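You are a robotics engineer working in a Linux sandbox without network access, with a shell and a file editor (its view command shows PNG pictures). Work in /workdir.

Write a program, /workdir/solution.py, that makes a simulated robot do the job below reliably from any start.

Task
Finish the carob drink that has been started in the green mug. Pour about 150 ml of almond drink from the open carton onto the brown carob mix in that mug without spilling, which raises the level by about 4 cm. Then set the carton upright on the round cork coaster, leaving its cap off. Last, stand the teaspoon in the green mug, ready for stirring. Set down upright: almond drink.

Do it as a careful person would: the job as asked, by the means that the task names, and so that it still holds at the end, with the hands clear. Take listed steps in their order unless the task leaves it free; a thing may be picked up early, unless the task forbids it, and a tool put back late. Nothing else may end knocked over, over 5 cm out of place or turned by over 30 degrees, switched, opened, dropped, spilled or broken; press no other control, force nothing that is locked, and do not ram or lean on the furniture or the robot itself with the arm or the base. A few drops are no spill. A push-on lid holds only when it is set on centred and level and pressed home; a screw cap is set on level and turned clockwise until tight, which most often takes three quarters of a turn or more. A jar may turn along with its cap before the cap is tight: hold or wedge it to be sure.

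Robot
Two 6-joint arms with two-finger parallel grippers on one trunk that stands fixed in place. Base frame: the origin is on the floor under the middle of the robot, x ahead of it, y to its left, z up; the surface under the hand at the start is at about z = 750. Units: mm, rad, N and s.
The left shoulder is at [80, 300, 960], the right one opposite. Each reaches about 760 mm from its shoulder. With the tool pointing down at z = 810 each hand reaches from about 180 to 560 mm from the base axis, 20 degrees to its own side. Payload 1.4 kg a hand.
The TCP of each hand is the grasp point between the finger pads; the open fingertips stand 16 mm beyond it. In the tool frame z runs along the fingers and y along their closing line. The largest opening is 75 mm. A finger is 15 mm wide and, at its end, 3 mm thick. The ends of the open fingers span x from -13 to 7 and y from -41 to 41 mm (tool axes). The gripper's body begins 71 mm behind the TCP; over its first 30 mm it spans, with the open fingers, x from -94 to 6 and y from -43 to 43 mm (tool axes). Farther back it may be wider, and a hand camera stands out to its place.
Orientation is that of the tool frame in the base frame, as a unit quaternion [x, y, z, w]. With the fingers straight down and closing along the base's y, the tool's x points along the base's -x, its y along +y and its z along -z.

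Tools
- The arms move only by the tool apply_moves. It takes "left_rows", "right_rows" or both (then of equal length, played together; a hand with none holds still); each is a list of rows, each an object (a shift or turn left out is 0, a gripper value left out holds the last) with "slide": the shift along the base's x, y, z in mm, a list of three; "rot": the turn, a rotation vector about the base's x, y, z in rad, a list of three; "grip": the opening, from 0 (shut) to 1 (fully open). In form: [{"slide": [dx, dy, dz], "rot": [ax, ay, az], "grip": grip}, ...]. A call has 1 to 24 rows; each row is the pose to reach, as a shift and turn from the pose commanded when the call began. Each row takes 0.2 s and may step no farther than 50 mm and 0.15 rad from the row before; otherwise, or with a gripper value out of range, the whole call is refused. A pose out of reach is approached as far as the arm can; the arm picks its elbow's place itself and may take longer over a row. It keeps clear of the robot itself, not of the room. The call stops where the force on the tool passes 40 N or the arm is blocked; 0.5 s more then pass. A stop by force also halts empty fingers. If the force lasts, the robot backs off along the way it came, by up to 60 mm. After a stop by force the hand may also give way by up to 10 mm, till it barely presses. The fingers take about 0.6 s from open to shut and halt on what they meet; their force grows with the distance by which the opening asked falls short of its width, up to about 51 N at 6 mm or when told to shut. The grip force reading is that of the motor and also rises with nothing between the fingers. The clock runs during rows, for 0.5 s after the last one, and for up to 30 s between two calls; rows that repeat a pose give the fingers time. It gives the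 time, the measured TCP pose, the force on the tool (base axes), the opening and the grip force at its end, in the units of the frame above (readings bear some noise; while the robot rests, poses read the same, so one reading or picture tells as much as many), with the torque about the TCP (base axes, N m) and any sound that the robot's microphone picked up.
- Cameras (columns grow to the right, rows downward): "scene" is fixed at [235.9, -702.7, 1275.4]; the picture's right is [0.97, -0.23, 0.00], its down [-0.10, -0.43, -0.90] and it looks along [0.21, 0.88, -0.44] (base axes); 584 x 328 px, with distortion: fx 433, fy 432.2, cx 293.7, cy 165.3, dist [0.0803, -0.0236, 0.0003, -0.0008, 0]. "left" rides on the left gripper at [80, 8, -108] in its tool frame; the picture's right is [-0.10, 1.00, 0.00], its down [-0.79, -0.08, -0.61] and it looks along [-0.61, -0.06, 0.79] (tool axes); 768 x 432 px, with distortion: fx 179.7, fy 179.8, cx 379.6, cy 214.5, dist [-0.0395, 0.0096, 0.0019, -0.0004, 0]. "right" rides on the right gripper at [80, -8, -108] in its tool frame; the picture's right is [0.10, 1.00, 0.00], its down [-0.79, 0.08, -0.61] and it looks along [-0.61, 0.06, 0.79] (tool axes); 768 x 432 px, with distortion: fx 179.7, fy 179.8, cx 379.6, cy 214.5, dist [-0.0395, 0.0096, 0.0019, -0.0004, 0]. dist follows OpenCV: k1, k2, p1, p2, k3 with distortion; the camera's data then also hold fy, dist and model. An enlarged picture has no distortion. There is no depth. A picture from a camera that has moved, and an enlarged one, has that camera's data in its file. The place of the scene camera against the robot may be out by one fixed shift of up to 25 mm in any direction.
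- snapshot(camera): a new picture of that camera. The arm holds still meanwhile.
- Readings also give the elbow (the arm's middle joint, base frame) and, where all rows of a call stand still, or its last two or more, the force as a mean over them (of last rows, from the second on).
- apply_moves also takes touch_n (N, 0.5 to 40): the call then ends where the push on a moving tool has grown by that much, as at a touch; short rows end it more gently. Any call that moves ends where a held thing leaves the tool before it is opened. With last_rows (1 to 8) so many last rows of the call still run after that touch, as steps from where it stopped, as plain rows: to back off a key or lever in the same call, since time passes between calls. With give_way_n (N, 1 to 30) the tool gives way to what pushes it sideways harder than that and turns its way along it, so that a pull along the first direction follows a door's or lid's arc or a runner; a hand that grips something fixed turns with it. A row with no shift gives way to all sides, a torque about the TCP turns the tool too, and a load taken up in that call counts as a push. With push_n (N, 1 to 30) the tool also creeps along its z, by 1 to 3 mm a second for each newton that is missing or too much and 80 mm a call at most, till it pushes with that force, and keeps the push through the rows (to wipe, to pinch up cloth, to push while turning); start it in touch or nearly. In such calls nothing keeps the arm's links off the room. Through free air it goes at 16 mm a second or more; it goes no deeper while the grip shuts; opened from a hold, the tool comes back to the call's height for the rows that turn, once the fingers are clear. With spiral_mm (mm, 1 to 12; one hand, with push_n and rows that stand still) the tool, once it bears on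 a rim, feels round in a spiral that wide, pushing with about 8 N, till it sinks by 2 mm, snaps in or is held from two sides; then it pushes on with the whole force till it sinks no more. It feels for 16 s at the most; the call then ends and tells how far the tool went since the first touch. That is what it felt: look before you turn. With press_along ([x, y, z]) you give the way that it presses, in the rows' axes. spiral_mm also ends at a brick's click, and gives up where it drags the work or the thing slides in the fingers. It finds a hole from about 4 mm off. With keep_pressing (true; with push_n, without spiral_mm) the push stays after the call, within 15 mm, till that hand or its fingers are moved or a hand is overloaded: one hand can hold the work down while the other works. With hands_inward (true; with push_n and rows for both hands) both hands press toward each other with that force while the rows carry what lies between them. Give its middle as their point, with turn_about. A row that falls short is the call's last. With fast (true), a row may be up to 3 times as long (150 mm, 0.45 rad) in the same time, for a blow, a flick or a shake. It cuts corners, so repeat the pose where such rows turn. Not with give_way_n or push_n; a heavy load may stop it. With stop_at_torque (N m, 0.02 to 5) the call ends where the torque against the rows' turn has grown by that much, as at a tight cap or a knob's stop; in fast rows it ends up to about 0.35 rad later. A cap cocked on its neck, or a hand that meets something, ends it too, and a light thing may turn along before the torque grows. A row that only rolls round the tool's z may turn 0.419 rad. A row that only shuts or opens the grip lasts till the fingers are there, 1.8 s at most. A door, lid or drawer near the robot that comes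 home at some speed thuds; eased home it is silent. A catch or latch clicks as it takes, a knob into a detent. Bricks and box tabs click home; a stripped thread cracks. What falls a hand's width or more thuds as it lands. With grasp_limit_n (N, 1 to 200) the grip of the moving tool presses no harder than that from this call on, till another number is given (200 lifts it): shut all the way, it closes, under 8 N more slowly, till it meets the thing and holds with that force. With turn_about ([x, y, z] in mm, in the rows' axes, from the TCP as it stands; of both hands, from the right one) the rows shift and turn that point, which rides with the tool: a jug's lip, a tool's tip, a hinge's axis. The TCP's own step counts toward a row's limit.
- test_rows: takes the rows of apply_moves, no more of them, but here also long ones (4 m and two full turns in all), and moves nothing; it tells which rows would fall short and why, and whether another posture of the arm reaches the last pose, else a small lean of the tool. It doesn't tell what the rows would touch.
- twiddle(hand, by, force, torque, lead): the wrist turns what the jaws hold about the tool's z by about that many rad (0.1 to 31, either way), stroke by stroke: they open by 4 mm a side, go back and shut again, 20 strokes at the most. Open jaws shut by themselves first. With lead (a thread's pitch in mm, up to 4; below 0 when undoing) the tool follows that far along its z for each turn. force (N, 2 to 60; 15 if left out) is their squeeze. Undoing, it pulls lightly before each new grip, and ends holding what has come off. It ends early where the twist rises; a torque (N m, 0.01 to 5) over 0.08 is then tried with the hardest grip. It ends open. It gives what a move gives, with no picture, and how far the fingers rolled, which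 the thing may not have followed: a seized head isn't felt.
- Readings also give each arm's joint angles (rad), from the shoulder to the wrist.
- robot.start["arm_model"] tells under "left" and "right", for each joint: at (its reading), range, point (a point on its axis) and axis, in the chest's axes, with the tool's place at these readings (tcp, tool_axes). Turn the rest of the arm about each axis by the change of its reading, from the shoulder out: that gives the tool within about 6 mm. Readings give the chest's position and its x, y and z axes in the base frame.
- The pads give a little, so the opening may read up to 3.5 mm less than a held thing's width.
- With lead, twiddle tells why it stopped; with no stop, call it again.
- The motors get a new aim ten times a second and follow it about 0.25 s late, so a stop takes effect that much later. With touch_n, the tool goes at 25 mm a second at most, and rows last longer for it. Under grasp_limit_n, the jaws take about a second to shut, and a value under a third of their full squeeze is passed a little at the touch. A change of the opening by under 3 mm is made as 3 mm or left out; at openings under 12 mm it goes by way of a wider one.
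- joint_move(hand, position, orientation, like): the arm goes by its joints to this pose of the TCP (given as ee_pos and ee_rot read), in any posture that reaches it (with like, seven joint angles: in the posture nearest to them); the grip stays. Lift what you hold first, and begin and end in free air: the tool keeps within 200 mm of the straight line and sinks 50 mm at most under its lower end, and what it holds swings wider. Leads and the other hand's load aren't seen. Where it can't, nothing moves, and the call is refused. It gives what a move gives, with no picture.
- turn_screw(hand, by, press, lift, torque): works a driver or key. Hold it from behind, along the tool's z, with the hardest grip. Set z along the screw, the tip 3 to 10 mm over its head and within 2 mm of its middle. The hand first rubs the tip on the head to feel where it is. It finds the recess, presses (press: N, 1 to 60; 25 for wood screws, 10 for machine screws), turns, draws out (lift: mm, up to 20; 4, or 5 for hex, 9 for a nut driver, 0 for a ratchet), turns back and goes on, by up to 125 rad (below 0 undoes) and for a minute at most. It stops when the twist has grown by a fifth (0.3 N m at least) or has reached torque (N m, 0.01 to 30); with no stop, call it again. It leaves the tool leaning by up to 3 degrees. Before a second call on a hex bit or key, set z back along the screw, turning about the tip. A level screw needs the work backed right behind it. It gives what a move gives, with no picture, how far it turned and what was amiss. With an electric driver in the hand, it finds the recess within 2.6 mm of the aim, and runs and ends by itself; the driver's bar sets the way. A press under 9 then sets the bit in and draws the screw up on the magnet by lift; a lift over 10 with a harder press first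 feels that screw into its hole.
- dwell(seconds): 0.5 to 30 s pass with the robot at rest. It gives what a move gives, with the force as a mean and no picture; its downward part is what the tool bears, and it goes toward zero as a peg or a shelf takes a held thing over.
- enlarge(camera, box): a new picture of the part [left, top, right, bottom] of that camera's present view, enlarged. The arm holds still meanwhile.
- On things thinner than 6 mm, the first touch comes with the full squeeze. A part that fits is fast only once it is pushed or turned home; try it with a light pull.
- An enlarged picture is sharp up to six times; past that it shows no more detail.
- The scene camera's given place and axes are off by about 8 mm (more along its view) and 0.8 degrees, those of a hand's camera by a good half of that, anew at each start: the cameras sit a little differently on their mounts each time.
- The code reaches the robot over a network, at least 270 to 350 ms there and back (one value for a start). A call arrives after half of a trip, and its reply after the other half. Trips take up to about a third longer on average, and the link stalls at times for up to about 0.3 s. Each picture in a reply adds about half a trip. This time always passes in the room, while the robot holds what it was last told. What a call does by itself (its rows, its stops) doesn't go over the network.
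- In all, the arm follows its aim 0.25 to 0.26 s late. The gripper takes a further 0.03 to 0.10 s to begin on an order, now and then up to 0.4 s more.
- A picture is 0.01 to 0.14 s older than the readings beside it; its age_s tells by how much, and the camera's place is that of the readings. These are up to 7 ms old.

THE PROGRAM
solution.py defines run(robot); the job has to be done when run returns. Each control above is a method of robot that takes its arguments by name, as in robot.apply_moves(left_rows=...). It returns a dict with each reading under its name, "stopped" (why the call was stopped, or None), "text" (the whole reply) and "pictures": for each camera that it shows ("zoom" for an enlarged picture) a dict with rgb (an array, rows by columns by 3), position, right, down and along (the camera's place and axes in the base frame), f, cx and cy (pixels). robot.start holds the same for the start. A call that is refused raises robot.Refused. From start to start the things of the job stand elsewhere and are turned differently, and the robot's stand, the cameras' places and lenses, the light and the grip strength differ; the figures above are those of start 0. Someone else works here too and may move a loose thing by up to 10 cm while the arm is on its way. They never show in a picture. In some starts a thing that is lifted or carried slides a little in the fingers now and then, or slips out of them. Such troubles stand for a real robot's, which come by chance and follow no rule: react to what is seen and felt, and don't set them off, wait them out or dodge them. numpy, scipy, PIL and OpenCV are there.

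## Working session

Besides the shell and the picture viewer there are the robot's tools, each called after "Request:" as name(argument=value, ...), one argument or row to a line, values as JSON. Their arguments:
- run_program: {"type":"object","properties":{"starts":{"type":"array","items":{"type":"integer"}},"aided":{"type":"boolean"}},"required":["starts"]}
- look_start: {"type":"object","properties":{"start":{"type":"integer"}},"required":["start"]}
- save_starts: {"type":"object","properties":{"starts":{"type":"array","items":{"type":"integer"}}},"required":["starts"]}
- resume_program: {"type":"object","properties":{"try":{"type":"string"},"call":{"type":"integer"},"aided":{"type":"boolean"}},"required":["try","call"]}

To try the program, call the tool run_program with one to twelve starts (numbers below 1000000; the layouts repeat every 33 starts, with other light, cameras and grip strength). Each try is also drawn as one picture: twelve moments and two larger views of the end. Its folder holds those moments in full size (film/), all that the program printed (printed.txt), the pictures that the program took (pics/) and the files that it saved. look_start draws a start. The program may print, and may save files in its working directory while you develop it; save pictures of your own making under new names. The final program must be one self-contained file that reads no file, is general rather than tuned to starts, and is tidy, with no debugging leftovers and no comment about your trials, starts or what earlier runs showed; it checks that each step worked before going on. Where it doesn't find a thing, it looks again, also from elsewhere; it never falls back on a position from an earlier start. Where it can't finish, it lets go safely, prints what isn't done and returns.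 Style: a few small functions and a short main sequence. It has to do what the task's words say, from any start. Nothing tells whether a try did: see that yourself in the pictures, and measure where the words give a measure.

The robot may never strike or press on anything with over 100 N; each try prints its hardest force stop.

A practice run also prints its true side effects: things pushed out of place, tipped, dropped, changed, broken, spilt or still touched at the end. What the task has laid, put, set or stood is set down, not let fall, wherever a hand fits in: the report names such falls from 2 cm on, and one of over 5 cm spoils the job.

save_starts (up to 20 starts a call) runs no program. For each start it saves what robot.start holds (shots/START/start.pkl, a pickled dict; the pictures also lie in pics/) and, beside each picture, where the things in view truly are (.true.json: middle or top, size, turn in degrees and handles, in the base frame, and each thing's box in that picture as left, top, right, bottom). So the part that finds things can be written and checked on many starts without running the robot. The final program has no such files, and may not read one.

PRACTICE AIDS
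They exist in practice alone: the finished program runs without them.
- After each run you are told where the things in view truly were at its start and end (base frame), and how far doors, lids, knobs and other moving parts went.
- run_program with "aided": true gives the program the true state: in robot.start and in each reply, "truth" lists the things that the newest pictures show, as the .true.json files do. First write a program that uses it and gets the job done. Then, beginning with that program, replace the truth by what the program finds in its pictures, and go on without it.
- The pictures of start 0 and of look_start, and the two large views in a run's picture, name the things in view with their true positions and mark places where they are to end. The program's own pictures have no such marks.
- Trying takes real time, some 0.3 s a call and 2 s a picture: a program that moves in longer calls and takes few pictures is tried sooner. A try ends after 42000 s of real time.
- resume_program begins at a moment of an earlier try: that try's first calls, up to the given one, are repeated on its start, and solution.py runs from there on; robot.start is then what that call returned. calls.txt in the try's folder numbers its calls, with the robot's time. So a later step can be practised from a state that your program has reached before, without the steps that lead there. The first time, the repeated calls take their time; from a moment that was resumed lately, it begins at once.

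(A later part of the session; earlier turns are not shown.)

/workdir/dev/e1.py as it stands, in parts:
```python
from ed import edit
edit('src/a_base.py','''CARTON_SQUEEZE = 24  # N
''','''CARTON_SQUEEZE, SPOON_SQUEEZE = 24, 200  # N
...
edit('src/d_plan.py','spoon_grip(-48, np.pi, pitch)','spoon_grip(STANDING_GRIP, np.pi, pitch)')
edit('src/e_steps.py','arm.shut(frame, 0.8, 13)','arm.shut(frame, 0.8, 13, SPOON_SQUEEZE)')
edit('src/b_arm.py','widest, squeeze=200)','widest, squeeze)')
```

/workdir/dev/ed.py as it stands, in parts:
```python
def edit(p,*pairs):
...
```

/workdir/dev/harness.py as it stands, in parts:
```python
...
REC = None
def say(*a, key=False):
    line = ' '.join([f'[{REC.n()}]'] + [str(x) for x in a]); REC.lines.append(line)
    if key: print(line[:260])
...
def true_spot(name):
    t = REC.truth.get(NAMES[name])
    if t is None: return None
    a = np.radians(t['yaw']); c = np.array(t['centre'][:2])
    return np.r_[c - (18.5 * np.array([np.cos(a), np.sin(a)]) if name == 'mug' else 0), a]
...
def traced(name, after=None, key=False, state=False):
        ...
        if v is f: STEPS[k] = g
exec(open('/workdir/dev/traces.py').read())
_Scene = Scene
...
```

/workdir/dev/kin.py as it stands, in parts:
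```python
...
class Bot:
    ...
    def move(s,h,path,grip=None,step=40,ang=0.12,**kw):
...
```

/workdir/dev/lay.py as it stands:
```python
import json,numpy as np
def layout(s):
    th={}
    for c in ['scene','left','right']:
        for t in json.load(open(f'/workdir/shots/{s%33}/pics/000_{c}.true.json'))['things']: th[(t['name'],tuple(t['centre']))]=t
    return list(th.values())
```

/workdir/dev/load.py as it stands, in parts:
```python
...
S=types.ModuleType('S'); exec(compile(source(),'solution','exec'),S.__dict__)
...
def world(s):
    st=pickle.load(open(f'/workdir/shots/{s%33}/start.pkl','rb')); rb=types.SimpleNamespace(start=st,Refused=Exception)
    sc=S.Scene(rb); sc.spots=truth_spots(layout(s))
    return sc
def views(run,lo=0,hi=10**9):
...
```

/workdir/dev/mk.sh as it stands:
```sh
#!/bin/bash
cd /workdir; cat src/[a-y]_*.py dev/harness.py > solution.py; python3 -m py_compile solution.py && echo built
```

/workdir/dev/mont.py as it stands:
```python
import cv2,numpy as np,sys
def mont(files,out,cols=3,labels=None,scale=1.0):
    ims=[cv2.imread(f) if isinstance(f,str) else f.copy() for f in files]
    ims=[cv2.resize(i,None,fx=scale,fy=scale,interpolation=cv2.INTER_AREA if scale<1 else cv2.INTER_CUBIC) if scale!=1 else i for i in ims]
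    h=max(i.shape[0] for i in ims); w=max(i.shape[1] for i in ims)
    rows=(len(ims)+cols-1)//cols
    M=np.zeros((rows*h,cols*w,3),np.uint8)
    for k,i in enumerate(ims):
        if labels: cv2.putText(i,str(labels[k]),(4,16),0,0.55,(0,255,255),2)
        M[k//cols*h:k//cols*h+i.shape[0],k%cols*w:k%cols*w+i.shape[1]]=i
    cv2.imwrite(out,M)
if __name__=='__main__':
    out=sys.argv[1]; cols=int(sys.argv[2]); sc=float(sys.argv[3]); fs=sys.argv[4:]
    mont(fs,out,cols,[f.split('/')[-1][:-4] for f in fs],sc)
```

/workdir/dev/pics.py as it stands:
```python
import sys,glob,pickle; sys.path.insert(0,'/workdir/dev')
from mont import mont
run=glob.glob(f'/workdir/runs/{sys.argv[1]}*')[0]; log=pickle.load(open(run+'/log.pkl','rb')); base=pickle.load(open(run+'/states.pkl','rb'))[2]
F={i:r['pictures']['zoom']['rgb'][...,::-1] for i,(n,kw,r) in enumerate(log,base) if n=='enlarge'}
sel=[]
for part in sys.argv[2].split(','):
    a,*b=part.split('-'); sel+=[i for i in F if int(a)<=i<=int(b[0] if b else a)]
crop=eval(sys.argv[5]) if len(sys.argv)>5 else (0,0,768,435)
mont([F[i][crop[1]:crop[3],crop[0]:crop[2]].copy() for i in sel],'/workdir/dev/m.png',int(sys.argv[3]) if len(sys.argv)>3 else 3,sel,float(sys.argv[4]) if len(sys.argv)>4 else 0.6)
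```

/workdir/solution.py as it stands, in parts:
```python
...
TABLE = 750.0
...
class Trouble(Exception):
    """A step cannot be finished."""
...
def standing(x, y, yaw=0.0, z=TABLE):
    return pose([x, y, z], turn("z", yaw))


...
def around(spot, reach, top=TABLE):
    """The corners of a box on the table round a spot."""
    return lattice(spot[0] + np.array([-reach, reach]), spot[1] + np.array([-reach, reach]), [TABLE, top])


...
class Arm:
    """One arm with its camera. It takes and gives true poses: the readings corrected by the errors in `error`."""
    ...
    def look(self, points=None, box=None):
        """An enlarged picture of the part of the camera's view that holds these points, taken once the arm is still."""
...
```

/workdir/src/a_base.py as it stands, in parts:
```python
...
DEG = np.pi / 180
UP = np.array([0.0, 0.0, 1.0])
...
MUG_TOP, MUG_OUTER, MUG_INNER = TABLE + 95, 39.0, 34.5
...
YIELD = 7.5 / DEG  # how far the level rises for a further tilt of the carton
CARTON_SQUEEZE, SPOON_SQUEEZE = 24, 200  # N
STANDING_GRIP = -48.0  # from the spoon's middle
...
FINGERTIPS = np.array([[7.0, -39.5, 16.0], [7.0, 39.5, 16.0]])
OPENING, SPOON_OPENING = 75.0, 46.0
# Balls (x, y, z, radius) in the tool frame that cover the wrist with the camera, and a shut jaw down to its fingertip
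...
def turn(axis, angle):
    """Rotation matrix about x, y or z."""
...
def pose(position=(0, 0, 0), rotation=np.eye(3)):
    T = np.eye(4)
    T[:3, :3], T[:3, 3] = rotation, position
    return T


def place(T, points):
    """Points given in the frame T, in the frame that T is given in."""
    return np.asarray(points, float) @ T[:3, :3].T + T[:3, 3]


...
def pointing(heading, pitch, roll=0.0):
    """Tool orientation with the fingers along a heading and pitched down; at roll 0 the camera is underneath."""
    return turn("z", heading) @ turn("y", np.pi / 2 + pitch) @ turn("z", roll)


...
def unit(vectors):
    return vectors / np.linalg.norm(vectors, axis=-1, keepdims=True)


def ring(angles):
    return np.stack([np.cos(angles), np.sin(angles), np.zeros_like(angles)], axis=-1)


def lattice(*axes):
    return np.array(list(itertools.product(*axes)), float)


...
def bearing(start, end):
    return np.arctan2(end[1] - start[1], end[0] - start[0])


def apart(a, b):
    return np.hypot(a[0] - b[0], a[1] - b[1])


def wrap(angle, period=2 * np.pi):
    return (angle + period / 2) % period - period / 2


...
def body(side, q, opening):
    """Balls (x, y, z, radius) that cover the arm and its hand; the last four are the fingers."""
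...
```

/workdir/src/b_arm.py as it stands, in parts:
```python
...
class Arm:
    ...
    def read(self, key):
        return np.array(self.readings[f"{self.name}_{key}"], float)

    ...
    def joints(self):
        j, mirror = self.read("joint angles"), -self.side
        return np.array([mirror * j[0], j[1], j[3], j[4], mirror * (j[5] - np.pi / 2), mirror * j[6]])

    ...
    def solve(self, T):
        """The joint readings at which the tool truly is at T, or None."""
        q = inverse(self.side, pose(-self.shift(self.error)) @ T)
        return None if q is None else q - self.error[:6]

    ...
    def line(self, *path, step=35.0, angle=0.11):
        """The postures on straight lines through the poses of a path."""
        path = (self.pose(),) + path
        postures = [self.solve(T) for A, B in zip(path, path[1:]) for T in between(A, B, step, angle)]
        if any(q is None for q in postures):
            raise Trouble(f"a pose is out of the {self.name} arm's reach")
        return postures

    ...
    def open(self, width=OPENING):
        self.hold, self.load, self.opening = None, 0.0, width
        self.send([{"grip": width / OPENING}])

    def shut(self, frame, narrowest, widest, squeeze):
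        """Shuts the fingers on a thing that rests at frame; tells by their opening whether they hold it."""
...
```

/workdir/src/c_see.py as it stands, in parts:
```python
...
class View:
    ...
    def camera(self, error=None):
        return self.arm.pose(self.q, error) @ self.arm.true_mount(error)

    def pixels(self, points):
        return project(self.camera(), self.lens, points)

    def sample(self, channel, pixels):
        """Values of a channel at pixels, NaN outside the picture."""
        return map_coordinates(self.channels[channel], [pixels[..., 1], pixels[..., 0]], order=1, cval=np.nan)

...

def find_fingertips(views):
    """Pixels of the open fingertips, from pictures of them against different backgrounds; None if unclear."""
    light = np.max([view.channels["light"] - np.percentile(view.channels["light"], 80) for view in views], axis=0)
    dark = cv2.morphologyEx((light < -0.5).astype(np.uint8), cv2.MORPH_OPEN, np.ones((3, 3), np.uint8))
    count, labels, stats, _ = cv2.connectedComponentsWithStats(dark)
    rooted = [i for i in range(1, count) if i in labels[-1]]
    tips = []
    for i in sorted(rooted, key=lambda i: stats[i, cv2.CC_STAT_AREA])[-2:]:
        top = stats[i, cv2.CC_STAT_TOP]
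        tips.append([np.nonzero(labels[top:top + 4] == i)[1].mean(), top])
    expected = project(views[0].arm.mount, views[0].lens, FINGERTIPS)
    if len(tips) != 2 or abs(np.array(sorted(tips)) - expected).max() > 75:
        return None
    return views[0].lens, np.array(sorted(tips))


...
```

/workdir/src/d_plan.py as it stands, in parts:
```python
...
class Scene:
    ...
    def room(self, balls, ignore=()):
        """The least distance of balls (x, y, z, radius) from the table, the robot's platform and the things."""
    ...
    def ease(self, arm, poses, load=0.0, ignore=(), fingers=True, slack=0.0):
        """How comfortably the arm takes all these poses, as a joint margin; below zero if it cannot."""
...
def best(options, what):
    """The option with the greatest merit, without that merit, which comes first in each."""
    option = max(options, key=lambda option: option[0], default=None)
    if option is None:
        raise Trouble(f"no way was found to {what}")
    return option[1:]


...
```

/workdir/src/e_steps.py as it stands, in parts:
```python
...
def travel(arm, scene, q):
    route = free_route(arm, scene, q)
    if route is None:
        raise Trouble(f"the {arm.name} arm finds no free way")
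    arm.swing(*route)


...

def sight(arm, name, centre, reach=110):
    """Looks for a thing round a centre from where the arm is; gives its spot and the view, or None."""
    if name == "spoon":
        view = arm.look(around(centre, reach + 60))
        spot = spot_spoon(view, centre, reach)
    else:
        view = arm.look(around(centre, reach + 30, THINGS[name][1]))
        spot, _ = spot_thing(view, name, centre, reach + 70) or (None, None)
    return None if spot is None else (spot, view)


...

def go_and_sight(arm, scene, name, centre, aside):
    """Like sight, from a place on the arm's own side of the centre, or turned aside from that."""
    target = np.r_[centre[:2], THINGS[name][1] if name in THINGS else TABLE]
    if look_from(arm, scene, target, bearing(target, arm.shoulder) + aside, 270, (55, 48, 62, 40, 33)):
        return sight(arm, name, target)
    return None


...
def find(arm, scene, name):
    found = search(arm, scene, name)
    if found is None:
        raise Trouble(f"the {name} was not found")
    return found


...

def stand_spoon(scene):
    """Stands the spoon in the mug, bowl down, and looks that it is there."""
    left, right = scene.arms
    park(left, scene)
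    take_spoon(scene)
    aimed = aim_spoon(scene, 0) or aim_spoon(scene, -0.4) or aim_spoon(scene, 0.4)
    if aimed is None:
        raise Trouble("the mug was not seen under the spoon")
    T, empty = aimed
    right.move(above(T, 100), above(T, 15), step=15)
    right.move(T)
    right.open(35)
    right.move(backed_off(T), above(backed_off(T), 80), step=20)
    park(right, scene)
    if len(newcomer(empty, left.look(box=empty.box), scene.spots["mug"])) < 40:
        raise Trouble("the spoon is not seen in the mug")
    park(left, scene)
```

```bash
cd /workdir/dev; sed -n '214,224p' ../runs/051_start389/calls.txt | tr '\n' ';'; python3 - <<'E'
from ed import edit
edit('src/c_see.py',
'''def find_fingertips(views):''',
'''def leaning_handle(sightings):
    """The frame of a spoon's handle where it leans on the mug's rim, with z along it; None if there is none.

    The sightings give the mug's spot and a view of it from different sides; in each the handle is a thin, busy line.
    """
    way, skew, lean = lattice(np.arange(0, 360, 4), np.arange(-45, 46, 15), np.arange(10, 46, 5)).T * DEG
    rims, axes = (MUG_INNER - 2) * ring(way), ring(way + skew) * np.sin(lean)[:, None] + np.outer(np.cos(lean), UP)
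    scores = []
    for mug, view in sightings:
        lines = np.r_[mug[:2], MUG_TOP] + rims[:, None] + axes[:, None] * np.arange(4, 37, 4)[:, None]
        across = unit(np.cross(axes[:, None], lines - view.camera()[:3, 3]))
        busy = view.sample("busy", view.pixels(lines[:, :, None] + across[:, :, None] * np.arange(-12, 13)[:, None]))
        edges = np.minimum(busy[..., 7:12].max(2), busy[..., 13:18].max(2))
        scores.append(np.nan_to_num(edges - np.minimum(busy[..., :5].mean(2), busy[..., -5:].mean(2))).mean(1))
    i = np.mean(scores, axis=0).argmax()
    frame = pose(np.r_[mug[:2], MUG_TOP] + rims[i], turn("z", way[i] + skew[i]) @ turn("y", lean[i]))
    return frame if np.min(scores, axis=0)[i] > 0.5 else None


def find_fingertips(views):''')
s=open('/workdir/src/d_plan.py').read()
s=s.rstrip('\n')+'''


def up_the_handle(handle, T, distance):
    return pose(distance * handle[:3, 2]) @ T


def handle_grips(scene, handle):
    """Grips on the free end of a handle that leans on the mug's rim, best closing along that rim: (merit, TCP's pose)."""
    for spin, pitch, roll in lattice(np.arange(0, 360, 15), (0, 20, 40, 60, 80, 90), (0, 180)) * DEG:
        T = handle @ pose([-2, 0, 30], turn("z", spin) @ pointing(0, pitch, roll))
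        comfort = scene.ease(scene.right, [T, up_the_handle(handle, T, 60)], slack=10)
        if comfort > 0.05:
            yield min(comfort, 0.15) - 0.1 * abs(wrap(spin, np.pi)) - 0.03 * pitch, T


'''
open('/workdir/src/d_plan.py','w').write(s)
edit('src/e_steps.py',
'''def stand_spoon(scene):''',
'''def look_for_handle(scene):
    """Looks at the mug from three sides; gives the frame of the spoon's handle if that leans on the rim, else None."""
    sightings = [go_and_sight(scene.right, scene, "mug", scene.spots["mug"], aside, 45) for aside in (0.7, -0.7, 0)]
    sightings = [found for found in sightings if found]
    return leaning_handle(sightings) if len(sightings) > 1 else None


def stand_again(scene, handle):
    """Takes up a spoon that leans in the mug and sets it down there; False if the fingers find nothing."""
    arm = scene.right
    arm.open(HANDLE_OPENING)
    T, = best(handle_grips(scene, handle), "grip the spoon in the mug")
    travel(arm, scene, arm.solve(up_the_handle(handle, T, 60)))
    arm.move(up_the_handle(handle, T, 20), step=15)
    arm.move(T, step=10)
    gripped = arm.shut(handle, 0.8, 13, HANDLE_SQUEEZE)
    if gripped:
        T = arm.pose()
        arm.move(pose(handle[:3, :3] @ [-6, 0, 25]) @ T, step=10)
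        arm.move(T, step=8)
    arm.open(HANDLE_OPENING)
    arm.move(up_the_handle(handle, T, 60), step=15)
    return gripped


def stand_spoon(scene):''',
'def go_and_sight(arm, scene, name, centre, aside):','def go_and_sight(arm, scene, name, centre, aside, reach=110):',
'        return sight(arm, name, target)\n','        return sight(arm, name, target, reach)\n',
'def sight(arm, name, centre, reach=110):','def sight(arm, name, centre, reach):')
edit('src/a_base.py','CARTON_SQUEEZE, SPOON_SQUEEZE = 24, 200  # N','CARTON_SQUEEZE, SPOON_SQUEEZE, HANDLE_SQUEEZE = 24, 200, 15  # N; the last is for a spoon that leans in the mug',
'OPENING, SPOON_OPENING = 75.0, 46.0','OPENING, SPOON_OPENING, HANDLE_OPENING = 75.0, 46.0, 35.0')
E
cat > t_hg.py <<'E'
from load import *
import time,collections
C=collections.Counter(); t0=time.time()
for s in range(0,33,2):
    sc=world(s); mug=sc.spots['mug']; sc.spots['carton']=sc.spots['coaster'].copy(); sc.right.opening=35
    t=[t for t in layout(s) if t['name']=='mug'][0]; sc.handle=55*S.ring(np.array(np.radians(t['yaw'])))[:2]; o=[]
    for way in np.arange(0,360,45)*S.DEG:
        H=S.pose(np.r_[mug[:2],S.MUG_TOP]+32.5*S.ring(way),S.turn('z',way)@S.turn('y',28*S.DEG))
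        g=list(S.handle_grips(sc,H))
        if not g: o.append('   --    '); C['none']+=1; continue
        m,T=max(g,key=lambda g:g[0]); L=H[:3,:3].T@T[:3,:3]; o.append(f'{np.degrees(np.arccos(abs(L[1,1]))):3.0f}/{np.degrees(np.arcsin(-L[2,2])):2.0f}/{sc.room(sc.right.body(sc.right.solve(T))):2.0f}'); C['ok']+=1
    print(s,round(S.apart(mug,sc.right.shoulder)),*o)
print(C,time.time()-t0)
E
OMP_NUM_THREADS=1 python3 t_hg.py
```

```text
214 364.0 s apply_moves;215 365.9 s apply_moves;216 369.1 s apply_moves;217 370.4 s apply_moves;218 371.6 s apply_moves;219 375.1 s apply_moves;220 376.4 s apply_moves;221 380.0 s apply_moves;222 380.3 s enlarge;223 381.6 s apply_moves;224 384.9 s apply_moves;0 510   0/20/14   0/-0/16   0/-0/16  15/-0/14   0/40/17 nan/40/17   0/40/17  15/20/12
2 621  15/-0/14   0/-0/16  15/-0/14  30/40/13   0/40/17 nan/40/17   0/40/17  45/-0/11
4 465   0/-0/16  45/-0/-1    --       0/40/10   0/40/17 nan/40/17   0/40/17   0/-0/14
6 547   0/-0/16   0/-0/16   0/-0/16  15/-0/14   0/40/17 nan/40/17   0/40/17  15/-0/14
8 547   0/-0/16   0/-0/16   0/-0/16  30/-0/12   0/40/17 nan/40/17   0/40/17  15/-0/14
10 482   0/-0/16   0/-0/16   0/-0/16  15/20/12   0/40/17 nan/40/17   0/40/17   0/20/14
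12 542   0/-0/16   0/-0/16   0/-0/16  15/-0/14   0/40/17 nan/40/17   0/40/17  15/-0/14
14 597   0/-0/14  30/-0/10  15/-0/ 8  30/-0/12   0/40/17 nan/40/17   0/40/17  15/-0/14
16 474   0/-0/16   0/-0/16   0/20/14   0/40/10   0/40/17 nan/40/17   0/40/17  15/-0/14
18 490   0/-0/16   0/-0/16   0/-0/16  15/-0/14   0/40/17 nan/40/17   0/40/17  15/-0/14
20 564   0/-0/16  30/-0/12   0/-0/ 9  15/-0/14   0/40/17 nan/40/17   0/40/17  30/-0/12
22 443   0/-0/16   0/-0/16   0/-0/16   0/20/14   0/40/17 nan/40/17   0/40/17   0/-0/16
24 586   0/-0/12    --        --      30/-0/ 6   0/40/17 nan/40/17   0/40/17  15/-0/14
26 517   0/20/14   0/-0/16   0/-0/16  15/-0/14   0/40/17 nan/40/17   0/40/17  15/20/12
28 544   0/-0/16   0/-0/16  15/-0/14  30/40/13   0/40/17 nan/40/17   0/40/17  15/-0/14
30 508   0/-0/14   0/-0/16   0/-0/16  15/-0/14   0/40/17 nan/40/17   0/40/17  15/20/12
32 446   0/-0/16   0/-0/16   0/-0/16   0/60/15   0/40/17 nan/40/17   0/40/11   0/-0/16
Counter({'ok': 133, 'none': 3}) 11.214185953140259/workdir/dev/t_hg.py:11: RuntimeWarning: invalid value encountered in arccos
  m,T=max(g,key=lambda g:g[0]); L=H[:3,:3].T@T[:3,:3]; o.append(f'{np.degrees(np.arccos(abs(L[1,1]))):3.0f}/{np.degrees(np.arcsin(-L[2,2])):2.0f}/{sc.room(sc.right.body(sc.right.solve(T))):2.0f}'); C['ok']+=1
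```

Request:
save_starts(
  starts=[387,388,389,390],
)

```text
shots/387: start.pkl, pics/000_scene.true.json, pics/000_right.true.json, pics/000_left.true.json
shots/388: start.pkl, pics/000_scene.true.json, pics/000_right.true.json, pics/000_left.true.json
shots/389: start.pkl, pics/000_scene.true.json, pics/000_right.true.json, pics/000_left.true.json
shots/390: start.pkl, pics/000_scene.true.json, pics/000_right.true.json, pics/000_left.true.json
```

```bash
cd /workdir/dev; cat >> traces.py <<'E'
def true_handle():
    t = REC.truth.get('teaspoon'); return t and {k: t[k] for k in t if k in ('centre', 'yaw', 'tilt')}
def show_handle(r, sc):
    if r is None: return f'None {true_handle()}'
    return f'rim {r[:3, 3]} dir {np.degrees(bearing((0, 0), r[:2, 2])):.0f} lean {np.degrees(np.arccos(r[2, 2])):.0f} middle {place(r, [0, 0, -28])} {true_handle()}'
traced('look_for_handle', show_handle, key=True)
traced('stand_again', lambda r, sc, h: f'{r} w {sc.right.held_width} {true_handle()} mug {true_spot("mug")}', key=True)
E
sh mk.sh; echo "-389 219 survey(scene); find(scene.right, scene, 'mug'); h = look_for_handle(scene); h is not None and stand_again(scene, h); look_for_handle(scene); park(scene.right, scene)" > resume.txt
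```

```text
built
```

Request:
resume_program(
  try="051_start389",
  call=219,
  aided=true,
)

```text
start 389: the program ran to its end; ended at 460 s after 39 calls; force stops 0; side effects: teaspoon was dropped, not set down; picture: runs/053_start389/film.png
truly, at the start (base frame, mm): almond drink carton middle [396.0, 131.0, 851.0], turned 69.0 degrees; mug middle [450.0, 18.0, 797.0], turned 175.0 degrees; coaster middle [544.0, 218.0, 753.0], turned -164.0 degrees; teaspoon middle [370.0, -293.0, 757.0], turned 7.0 degrees; lid middle [400.0, 320.0, 755.0], turned -90.0 degrees; kitchen scale tare button middle [522.0, 441.0, 769.0], slid to -0.0 (shut 0.0, open 2.0); lid middle [685.0, 238.0, 849.0], turned -75.0 degrees; carob jar middle [685.0, 238.0, 801.0], turned -75.0 degrees; kitchen scale middle [605.0, 500.0, 759.0], turned -87.0 degrees; small dish middle [685.0, -382.0, 763.0], turned -90.0 degrees; napkin middle [611.0, -576.0, 752.0], its own corners [[539.0, -491.0, 751.0], [536.0, -503.0, 752.0], [544.0, -500.0, 753.0], [546.0, -499.0, 755.0]], 27% lying open; painted mug middle [800.0, -135.0, 801.0], turned -90.0 degrees
truly, at the end (base frame, mm): almond drink carton middle [545.0, 218.0, 857.0], turned -8.0 degrees; mug middle [450.0, 18.0, 797.0], turned 175.0 degrees; coaster middle [544.0, 218.0, 753.0], turned -165.0 degrees; teaspoon middle [460.0, 27.0, 816.0], turned -98.0 degrees; small dish middle [725.0, 3.0, 763.0], turned -90.0 degrees; lid middle [685.0, 238.0, 849.0], turned -75.0 degrees; carob jar middle [685.0, 238.0, 801.0], turned -75.0 degrees; painted mug middle [800.0, -135.0, 801.0], turned -90.0 degrees; lid middle [400.0, 320.0, 755.0], turned -90.0 degrees; syrup bottle flip lid middle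 [925.0, 83.0, 921.0], turned to -0.0 degrees (shut 0.0, open 150.0); lid middle [930.0, -22.0, 844.0], turned -80.0 degrees; syrup bottle middle [925.0, 83.0, 833.0], turned -96.0 degrees; spice jar middle [930.0, -22.0, 800.0], turned -80.0 degrees; kitchen scale tare button middle [522.0, 441.0, 769.0], slid to -0.0 (shut 0.0, open 2.0)
truly, parts that move: kitchen scale tare button slides from 0 (shut) to 2 (open) mm: -0 at the start, -0 to -0 on the way, -0 at the end; syrup bottle flip lid turns from 0 (shut) to 150 (open) degrees: -0 at the start, -0 to -0 on the way, -0 at the end
[252] look_for_handle rim [503.  16. 845.] dir -14 lean 30 middle [489.  20. 821.] {'centre': [483.0, 24.0, 818.0], 'yaw': 180.0, 'tilt': 61}
^^^^^^^^^^^^^^^^^^^^^^^^^^^^^^^^^^^^^^^^^^^^^
  File "solution.py", line 347, in move
    self.play(self.line(*path, **pace))
    ~~~~~~~~~^^^^^^^^^^^^^^^^^^^^^^^^^^
  File "solution.py", line 325, in play
    self.send(rows)
    ~~~~~~~~~^^^^^^
  File "solution.py", line 300, in send
    raise Trouble(f"the {self.name} hand lost what it held")
<run_path>.Trouble: the right hand lost what it held
```

```bash
cd /workdir/dev; tail -14 ../runs/053_start389/trace.txt | cut -c1-220; python3 - <<'E'
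import pickle,numpy as np
log=pickle.load(open('../runs/053_start389/log.pkl','rb'))
for i,(n,kw,r) in enumerate(log,219):
    if i<251: continue
    t=[(x['centre'],x['yaw'],x['tilt']) for x in r.get('truth') or [] if x['name'] in ('teaspoon','mug')]
    print(i,n,r.get('clock'),r.get('right_ee_pos'),r.get('right_force'),r.get('right_grip_width'),r.get('right_gripper_force'),t,(r.get('stopped') or '')[:60])
E
python3 pics.py 053 "246-252" 2 0.8
```

```text
[219] > survey t=375.1
[244] survey [('mug', 'err [ 0. -5.]'), ('carton', 'err [ 8. -3.] -1deg'), True, False]
[246] sight right mug [470.   8.] err [ 2. -8.]
[246] handle_offset 172.0
[248] sight right mug [474.   6.] err [  5. -10.]
[250] sight right mug [468.  12.] err [-0. -4.]
[252] sight right mug [472.   7.] err [ 3. -9.]
[252] look_for_handle rim [503.  16. 845.] dir -14 lean 30 middle [489.  20. 821.] {'centre': [483.0, 24.0, 818.0], 'yaw': 180.0, 'tilt': 61}
[258] !! stopped stopped in row 4 (right hand): the held thing left the tool; the commanded 
[258] stand_again raised the right hand lost what it held
251 apply_moves 446.6 [430.3, 3.0, 1015.4] [0.7, -0.7, 0.1] 46.4 0.2 [([450.0, 18.0, 797.0], 175.0, 0), ([483.0, 24.0, 818.0], 180.0, 61)] 
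252 enlarge None None None None None [([450.0, 18.0, 797.0], 175.0, 0), ([483.0, 24.0, 818.0], 180.0, 61)] 
253 apply_moves 448.9 [430.9, 3.6, 1015.7] [4.0, 3.2, 2.0] 35.5 0.0 [([450.0, 18.0, 797.0], 175.0, 0), ([483.0, 24.0, 818.0], 180.0, 61)] 
254 apply_moves 451.6 [532.4, 15.3, 946.0] [-3.7, -2.7, -0.6] 35.5 0.2 [([450.0, 18.0, 797.0], 175.0, 0), ([483.0, 24.0, 818.0], 180.0, 61)] 
255 apply_moves 453.4 [519.3, 18.2, 892.2] [-2.2, -2.1, -0.9] 35.5 0.0 [([450.0, 18.0, 797.0], 175.0, 0), ([483.0, 24.0, 818.0], 180.0, 61)] 
256 apply_moves 455.0 [507.7, 22.8, 880.7] [9.1, 8.2, -0.7] 35.5 0.0 [([450.0, 18.0, 797.0], 175.0, 0), ([483.0, 24.0, 818.0], 180.0, 61)] 
257 apply_moves 457.6 [507.3, 23.1, 881.2] [4.8, 5.5, -0.2] 8.6 9.6 [([450.0, 18.0, 797.0], 175.0, 0), ([483.0, 19.0, 817.0], 170.0, 61)] 
258 apply_moves 459.7 [513.5, 23.1, 907.9] [0.4, 0.5, -1.2] 0.0 2.2 [([450.0, 18.0, 797.0], 175.0, 0), ([460.0, 27.0, 816.0], -98.0, 60)] stopped in row 4 (right hand): the held thing left the tool;
```

View /workdir/dev/m.png

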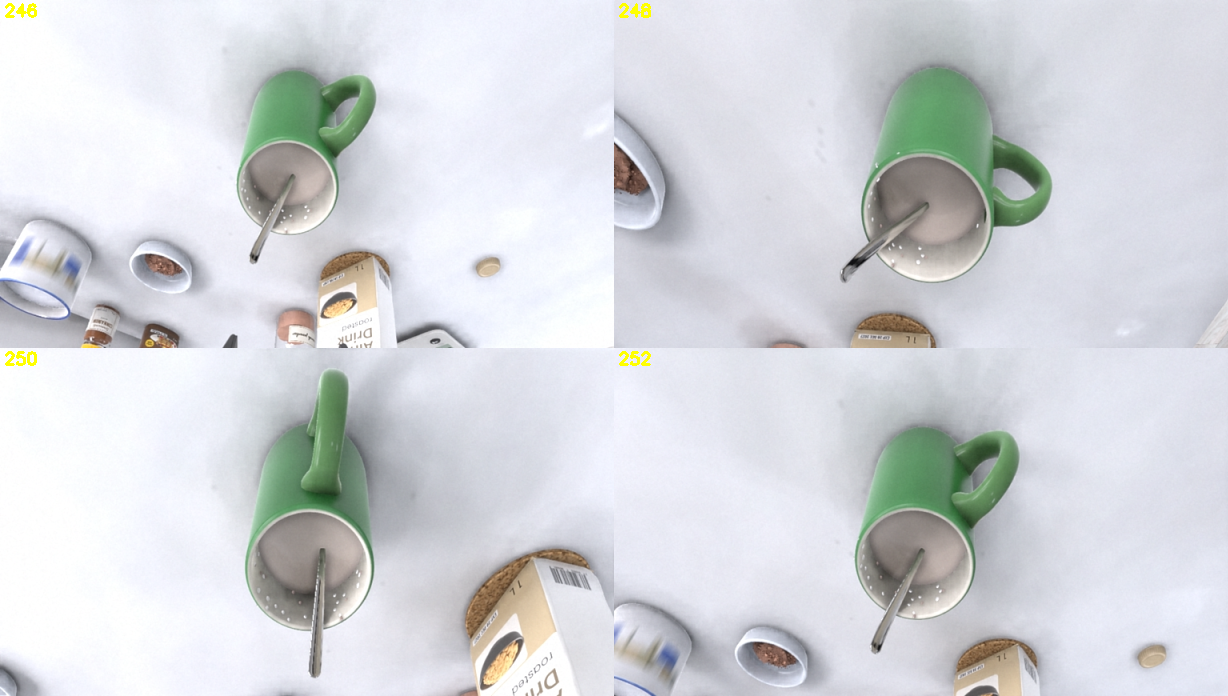

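```bash
cd /workdir/dev; cat > t_h2.py <<'E'
from load import *
np.set_printoptions(precision=1,suppress=True,linewidth=200)
V,P=views('053_start389',245,260)
for i in range(253,259):
    a=P[i].arms['right']; T=a.pose(); print(i,T[:3,3],T[:3,2]*100,T[:3,1]*100,'read',a.read('ee_pos'),a.joints())
print(P[255].arms['right'].error*np.r_[[57.3]*6,[1]*6,[57.3]*3])
for i in (255,256): print(P[i].kw['right_rows'][-1])
E
python3 t_h2.py
```

```text
253 [ 440.5   -3.2 1004.9] [ 38.5  28.  -88. ] [-59.6  80.3  -0.6] read [ 430.9    3.6 1015.7] [0.7 0.5 1.1 1.  0.  0. ]
254 [541.5   5.6 932.9] [ 63.5 -14.2 -76. ] [23.1 97.3  1.1] read [532.4  15.3 946. ] [0.7 0.9 0.8 0.9 0.5 0.8]
255 [527.5   7.7 879.4] [ 61.2 -17.1 -77.2] [24.7 96.9 -1.9] read [519.3  18.2 892.2] [0.7 0.9 1.  0.8 0.6 0.8]
256 [515.8  12.8 868.2] [ 61.9 -15.9 -76.9] [24.2 97.  -0.6] read [507.7  22.8 880.7] [0.7 0.8 1.1 0.7 0.6 0.8]
257 [515.3  12.7 868.3] [ 62.2 -15.8 -76.7] [24.2 97.  -0.4] read [507.3  23.1 881.2] [0.7 0.8 1.1 0.7 0.6 0.8]
258 [522.1  13.3 895.1] [ 63.  -15.4 -76.1] [24.2 97.   0.3] read [513.5  23.1 907.9] [0.7 0.8 1.  0.8 0.6 0.8]
[-1.   0.9  0.6  0.9 -0.7 -0.6  0.8 -2.9 -5.2 -4.8  2.7 -0.7 -0.1 -0.   0.1]
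{'slide': [-15.320231282182704, 5.827400588888512, -43.88518906051809], 'rot': [-0.007223042101985925, 0.012788424474385057, -0.010566879150556527]}
{'slide': [-11.70066474937039, 5.492321527119593, -7.435664257404369], 'rot': [0.01674024863441622, -0.012941936569917418, 0.005926969551203837]}
```

```bash
cd /workdir/dev; python3 - <<'E'
from ed import edit
edit('src/c_see.py','np.arange(4, 37, 4)[:, None]','np.arange(-8, 37, 4)[:, None]',
'''    The sightings give the mug's spot and a view of it from different sides; in each the handle is a thin, busy line.
''','''    The sightings give the mug's spot and a view of it from different sides; in each the handle is a thin, busy line.
    The frame is given from the mug's foot.
''',
'frame = pose(np.r_[mug[:2], MUG_TOP] + rims[i], turn','frame = pose(rims[i] + (MUG_TOP - TABLE) * UP, turn')
edit('src/d_plan.py','pose([-2, 0, 30]','pose([-2, 0, 26]','- 0.03 * pitch, T','- 0.03 * abs(pitch - 30 * DEG), T')
edit('src/e_steps.py',
('def stand_again(','def stand_spoon('),
'''def stand_again(scene, handle):
    """Takes up a spoon that leans in the mug and sets it down there; False if the fingers find nothing."""
    arm, mug = scene.right, standing(*scene.spots["mug"][:2])
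    arm.open(HANDLE_OPENING)
    handle = mug @ handle
    T, = best(handle_grips(scene, handle), "grip the spoon in the mug")
    travel(arm, scene, arm.solve(up_the_handle(handle, T, 60)))
    view = arm.look(around(mug[:2, 3], 60, MUG_TOP + 40))
    seen = refine(view, "mug", np.zeros(3), lambda *shift: pose(shift) @ mug, [0.1] * 3, share=0.25, reach=20)
    T = pose(seen[0]) @ T if seen else T
    arm.move(up_the_handle(handle, T, 15), step=15)
    arm.move(T, step=10)
    gripped = arm.shut(handle, 0.8, 13, HANDLE_SQUEEZE)
    if gripped:
        T = arm.pose()
        arm.move(pose(handle[:3, :3] @ [-6, 0, 25]) @ T, step=10)
        arm.move(T, step=8)
    arm.open(HANDLE_OPENING)
    arm.move(up_the_handle(handle, T, 60), step=15)
    return gripped


''')
edit('dev/traces.py',"    return f'rim {r[:3, 3]}","    r = standing(*sc.spots['mug'][:2]) @ r\n    return f'rim {r[:3, 3]}")
E
cat > xh.py <<'E'

_refine = refine
def refine(view, name, guess, *a, **k):
    r = _refine(view, name, guess, *a, **k)
    if k.get('reach') == 20: say('close mug', r and (r[0], len(r[1])), key=True)
    return r
_shut = Arm.shut
def shut(arm, *a):
    r = _shut(arm, *a); arm.look(box=[230, 20, 530, 260]); say('shut', arm.pose()[:3, 3], arm.held_width, true_handle(), key=True); return r
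Arm.shut = shut
def again(scene):
    find(scene.right, scene, 'mug'); h = look_for_handle(scene)
    if h is None or not stand_again(scene, h): raise Trouble('missed')
E
cat ../src/[a-y]_*.py harness.py xh.py > ../solution.py; echo "-389 219 survey(scene); attempt(robot, scene, again, 4); look_for_handle(scene); park(scene.right, scene)" > resume.txt
```

```text
(no output)
```

Request:
resume_program(
  try="051_start389",
  call=219,
  aided=true,
)

```text
start 389: the program ran to its end; ended at 517 s after 72 calls; force stops 0; side effects: teaspoon was dropped, not set down; picture: runs/054_start389/film.png
truly, at the start (base frame, mm): almond drink carton middle [396.0, 131.0, 851.0], turned 69.0 degrees; mug middle [450.0, 18.0, 797.0], turned 175.0 degrees; coaster middle [544.0, 218.0, 753.0], turned -164.0 degrees; teaspoon middle [370.0, -293.0, 757.0], turned 7.0 degrees; lid middle [400.0, 320.0, 755.0], turned -90.0 degrees; kitchen scale tare button middle [522.0, 441.0, 769.0], slid to -0.0 (shut 0.0, open 2.0); lid middle [685.0, 238.0, 849.0], turned -75.0 degrees; carob jar middle [685.0, 238.0, 801.0], turned -75.0 degrees; kitchen scale middle [605.0, 500.0, 759.0], turned -87.0 degrees; small dish middle [685.0, -382.0, 763.0], turned -90.0 degrees; napkin middle [611.0, -576.0, 752.0], its own corners [[539.0, -491.0, 751.0], [536.0, -503.0, 752.0], [544.0, -500.0, 753.0], [546.0, -499.0, 755.0]], 27% lying open; painted mug middle [800.0, -135.0, 801.0], turned -90.0 degrees
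truly, at the end (base frame, mm): almond drink carton middle [545.0, 218.0, 857.0], turned -8.0 degrees; mug middle [450.0, 18.0, 797.0], turned 175.0 degrees; coaster middle [544.0, 218.0, 753.0], turned -165.0 degrees; teaspoon middle [464.0, 38.0, 823.0], turned -85.0 degrees; lid middle [400.0, 320.0, 755.0], turned -90.0 degrees; kitchen scale tare button middle [522.0, 441.0, 769.0], slid to -0.0 (shut 0.0, open 2.0)
truly, parts that move: kitchen scale tare button slides from 0 (shut) to 2 (open) mm: -0 at the start, -0 to -0 on the way, -0 at the end; syrup bottle flip lid turns from 0 (shut) to 150 (open) degrees: -0 at the start, -0 to -0 on the way, -0 at the end
[252] look_for_handle rim [501.  17. 845.] dir -3 lean 30 middle [487.  18. 821.] {'centre': [483.0, 24.0, 818.0], 'yaw': 180.0, 'tilt': 61}
[255] close mug None
[259] shut [512.  17. 870.] 9.0 {'centre': [482.0, 20.0, 817.0], 'yaw': 176.0, 'tilt': 61}
again: the right hand lost what it held
let_go: the left arm was stopped: stopped in row 1 (right hand): the held thing left the tool; the commanded pose is now the measured one
[273] look_for_handle rim [464.  43. 845.] dir 100 lean 30 middle [467.  29. 821.] {'centre': [469.0, 41.0, 823.0], 'yaw': -53.0, 'tilt': 77}
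[276] close mug None
[280] shut [463.  55. 869.] 2.0 {'centre': [458.0, 35.0, 822.0], 'yaw': -78.0, 'tilt': 92}
[284] stand_again True w 2.0 {'centre': [464.0, 38.0, 823.0], 'yaw': -85.0, 'tilt': 87} mug [468.  16.   3.]
[290] look_for_handle rim [471.  44. 845.] dir 73 lean 20 middle [468.  34. 819.] {'centre': [464.0, 38.0, 823.0], 'yaw': -85.0, 'tilt': 87}
```

```bash
cd /workdir/dev; python3 - <<'E'
import pickle,numpy as np
log=pickle.load(open('../runs/054_start389/log.pkl','rb'))
for i,(n,kw,r) in enumerate(log,219):
    if not (255<i<266 or 276<i<286): continue
    t=[(x['centre'],x['yaw'],x['tilt']) for x in r.get('truth') or [] if x['name'] in ('teaspoon',)]
    print(i,n,list(kw)[:1],r.get('clock'),r.get('right_ee_pos'),r.get('right_grip_width'),r.get('right_gripper_force'),t,(r.get('stopped') or '')[:60])
E
python3 pics.py 054 "255,259,276,280" 2 0.8
```

```text
256 apply_moves ['right_rows'] 453.8 [519.0, 20.7, 881.4] 35.5 0.1 [([483.0, 24.0, 818.0], 180.0, 61)] 
257 apply_moves ['right_rows'] 455.3 [508.0, 25.8, 881.0] 35.5 0.0 [([483.0, 24.0, 818.0], 180.0, 61)] 
258 apply_moves ['right_rows'] 458.1 [507.5, 25.8, 881.2] 9.0 10.1 [([482.0, 20.0, 817.0], 176.0, 61)] 
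259 enlarge ['camera'] None None None None [([482.0, 20.0, 817.0], 176.0, 61)] 
260 apply_moves ['right_rows'] 460.4 [513.6, 26.3, 906.4] 2.7 0.1 [([493.0, 29.0, 826.0], -149.0, 84)] 
261 apply_moves ['left_rows'] 461.6 [513.4, 27.5, 908.2] 0.0 1.9 [([469.0, 41.0, 823.0], -53.0, 77)] stopped in row 1 (right hand): the held thing left the tool;
262 apply_moves ['left_rows'] 462.8 [513.4, 27.5, 908.2] 0.0 1.8 [([469.0, 41.0, 823.0], -53.0, 77)] 
263 apply_moves ['right_rows'] 464.2 [513.5, 27.5, 908.2] 45.6 0.0 [([469.0, 41.0, 823.0], -53.0, 77)] 
264 apply_moves ['right_rows'] 465.5 [513.5, 27.5, 908.2] 45.6 0.1 [([469.0, 41.0, 823.0], -53.0, 77)] 
265 apply_moves ['right_rows'] 469.5 [356.8, -357.7, 1168.4] 45.6 0.0 [([469.0, 41.0, 823.0], -53.0, 77)] 
277 apply_moves ['right_rows'] 491.8 [458.3, 69.0, 892.0] 33.9 0.1 [([469.0, 41.0, 823.0], -53.0, 77)] 
278 apply_moves ['right_rows'] 493.2 [457.0, 63.1, 878.2] 33.9 0.1 [([469.0, 41.0, 823.0], -53.0, 77)] 
279 apply_moves ['right_rows'] 496.0 [457.5, 62.7, 878.1] 2.0 43.1 [([458.0, 35.0, 822.0], -78.0, 92)] 
280 enlarge ['camera'] None None None None [([458.0, 35.0, 822.0], -78.0, 92)] 
281 apply_moves ['right_rows'] 498.2 [452.4, 64.8, 883.9] 2.3 17.1 [([453.0, 34.0, 828.0], -82.0, 90)] 
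282 apply_moves ['right_rows'] 499.6 [459.1, 66.6, 885.5] 2.0 18.1 [([460.0, 38.0, 829.0], -78.0, 92)] 
283 apply_moves ['right_rows'] 500.9 [459.4, 66.8, 885.2] 35.1 0.0 [([464.0, 38.0, 823.0], -85.0, 87)] 
284 apply_moves ['right_rows'] 502.7 [451.0, 90.1, 925.1] 35.1 0.0 [([464.0, 38.0, 823.0], -85.0, 87)] 
285 apply_moves ['right_rows'] 505.0 [451.0, -11.6, 1025.5] 35.1 0.1 [([464.0, 38.0, 823.0], -85.0, 87)] 
```

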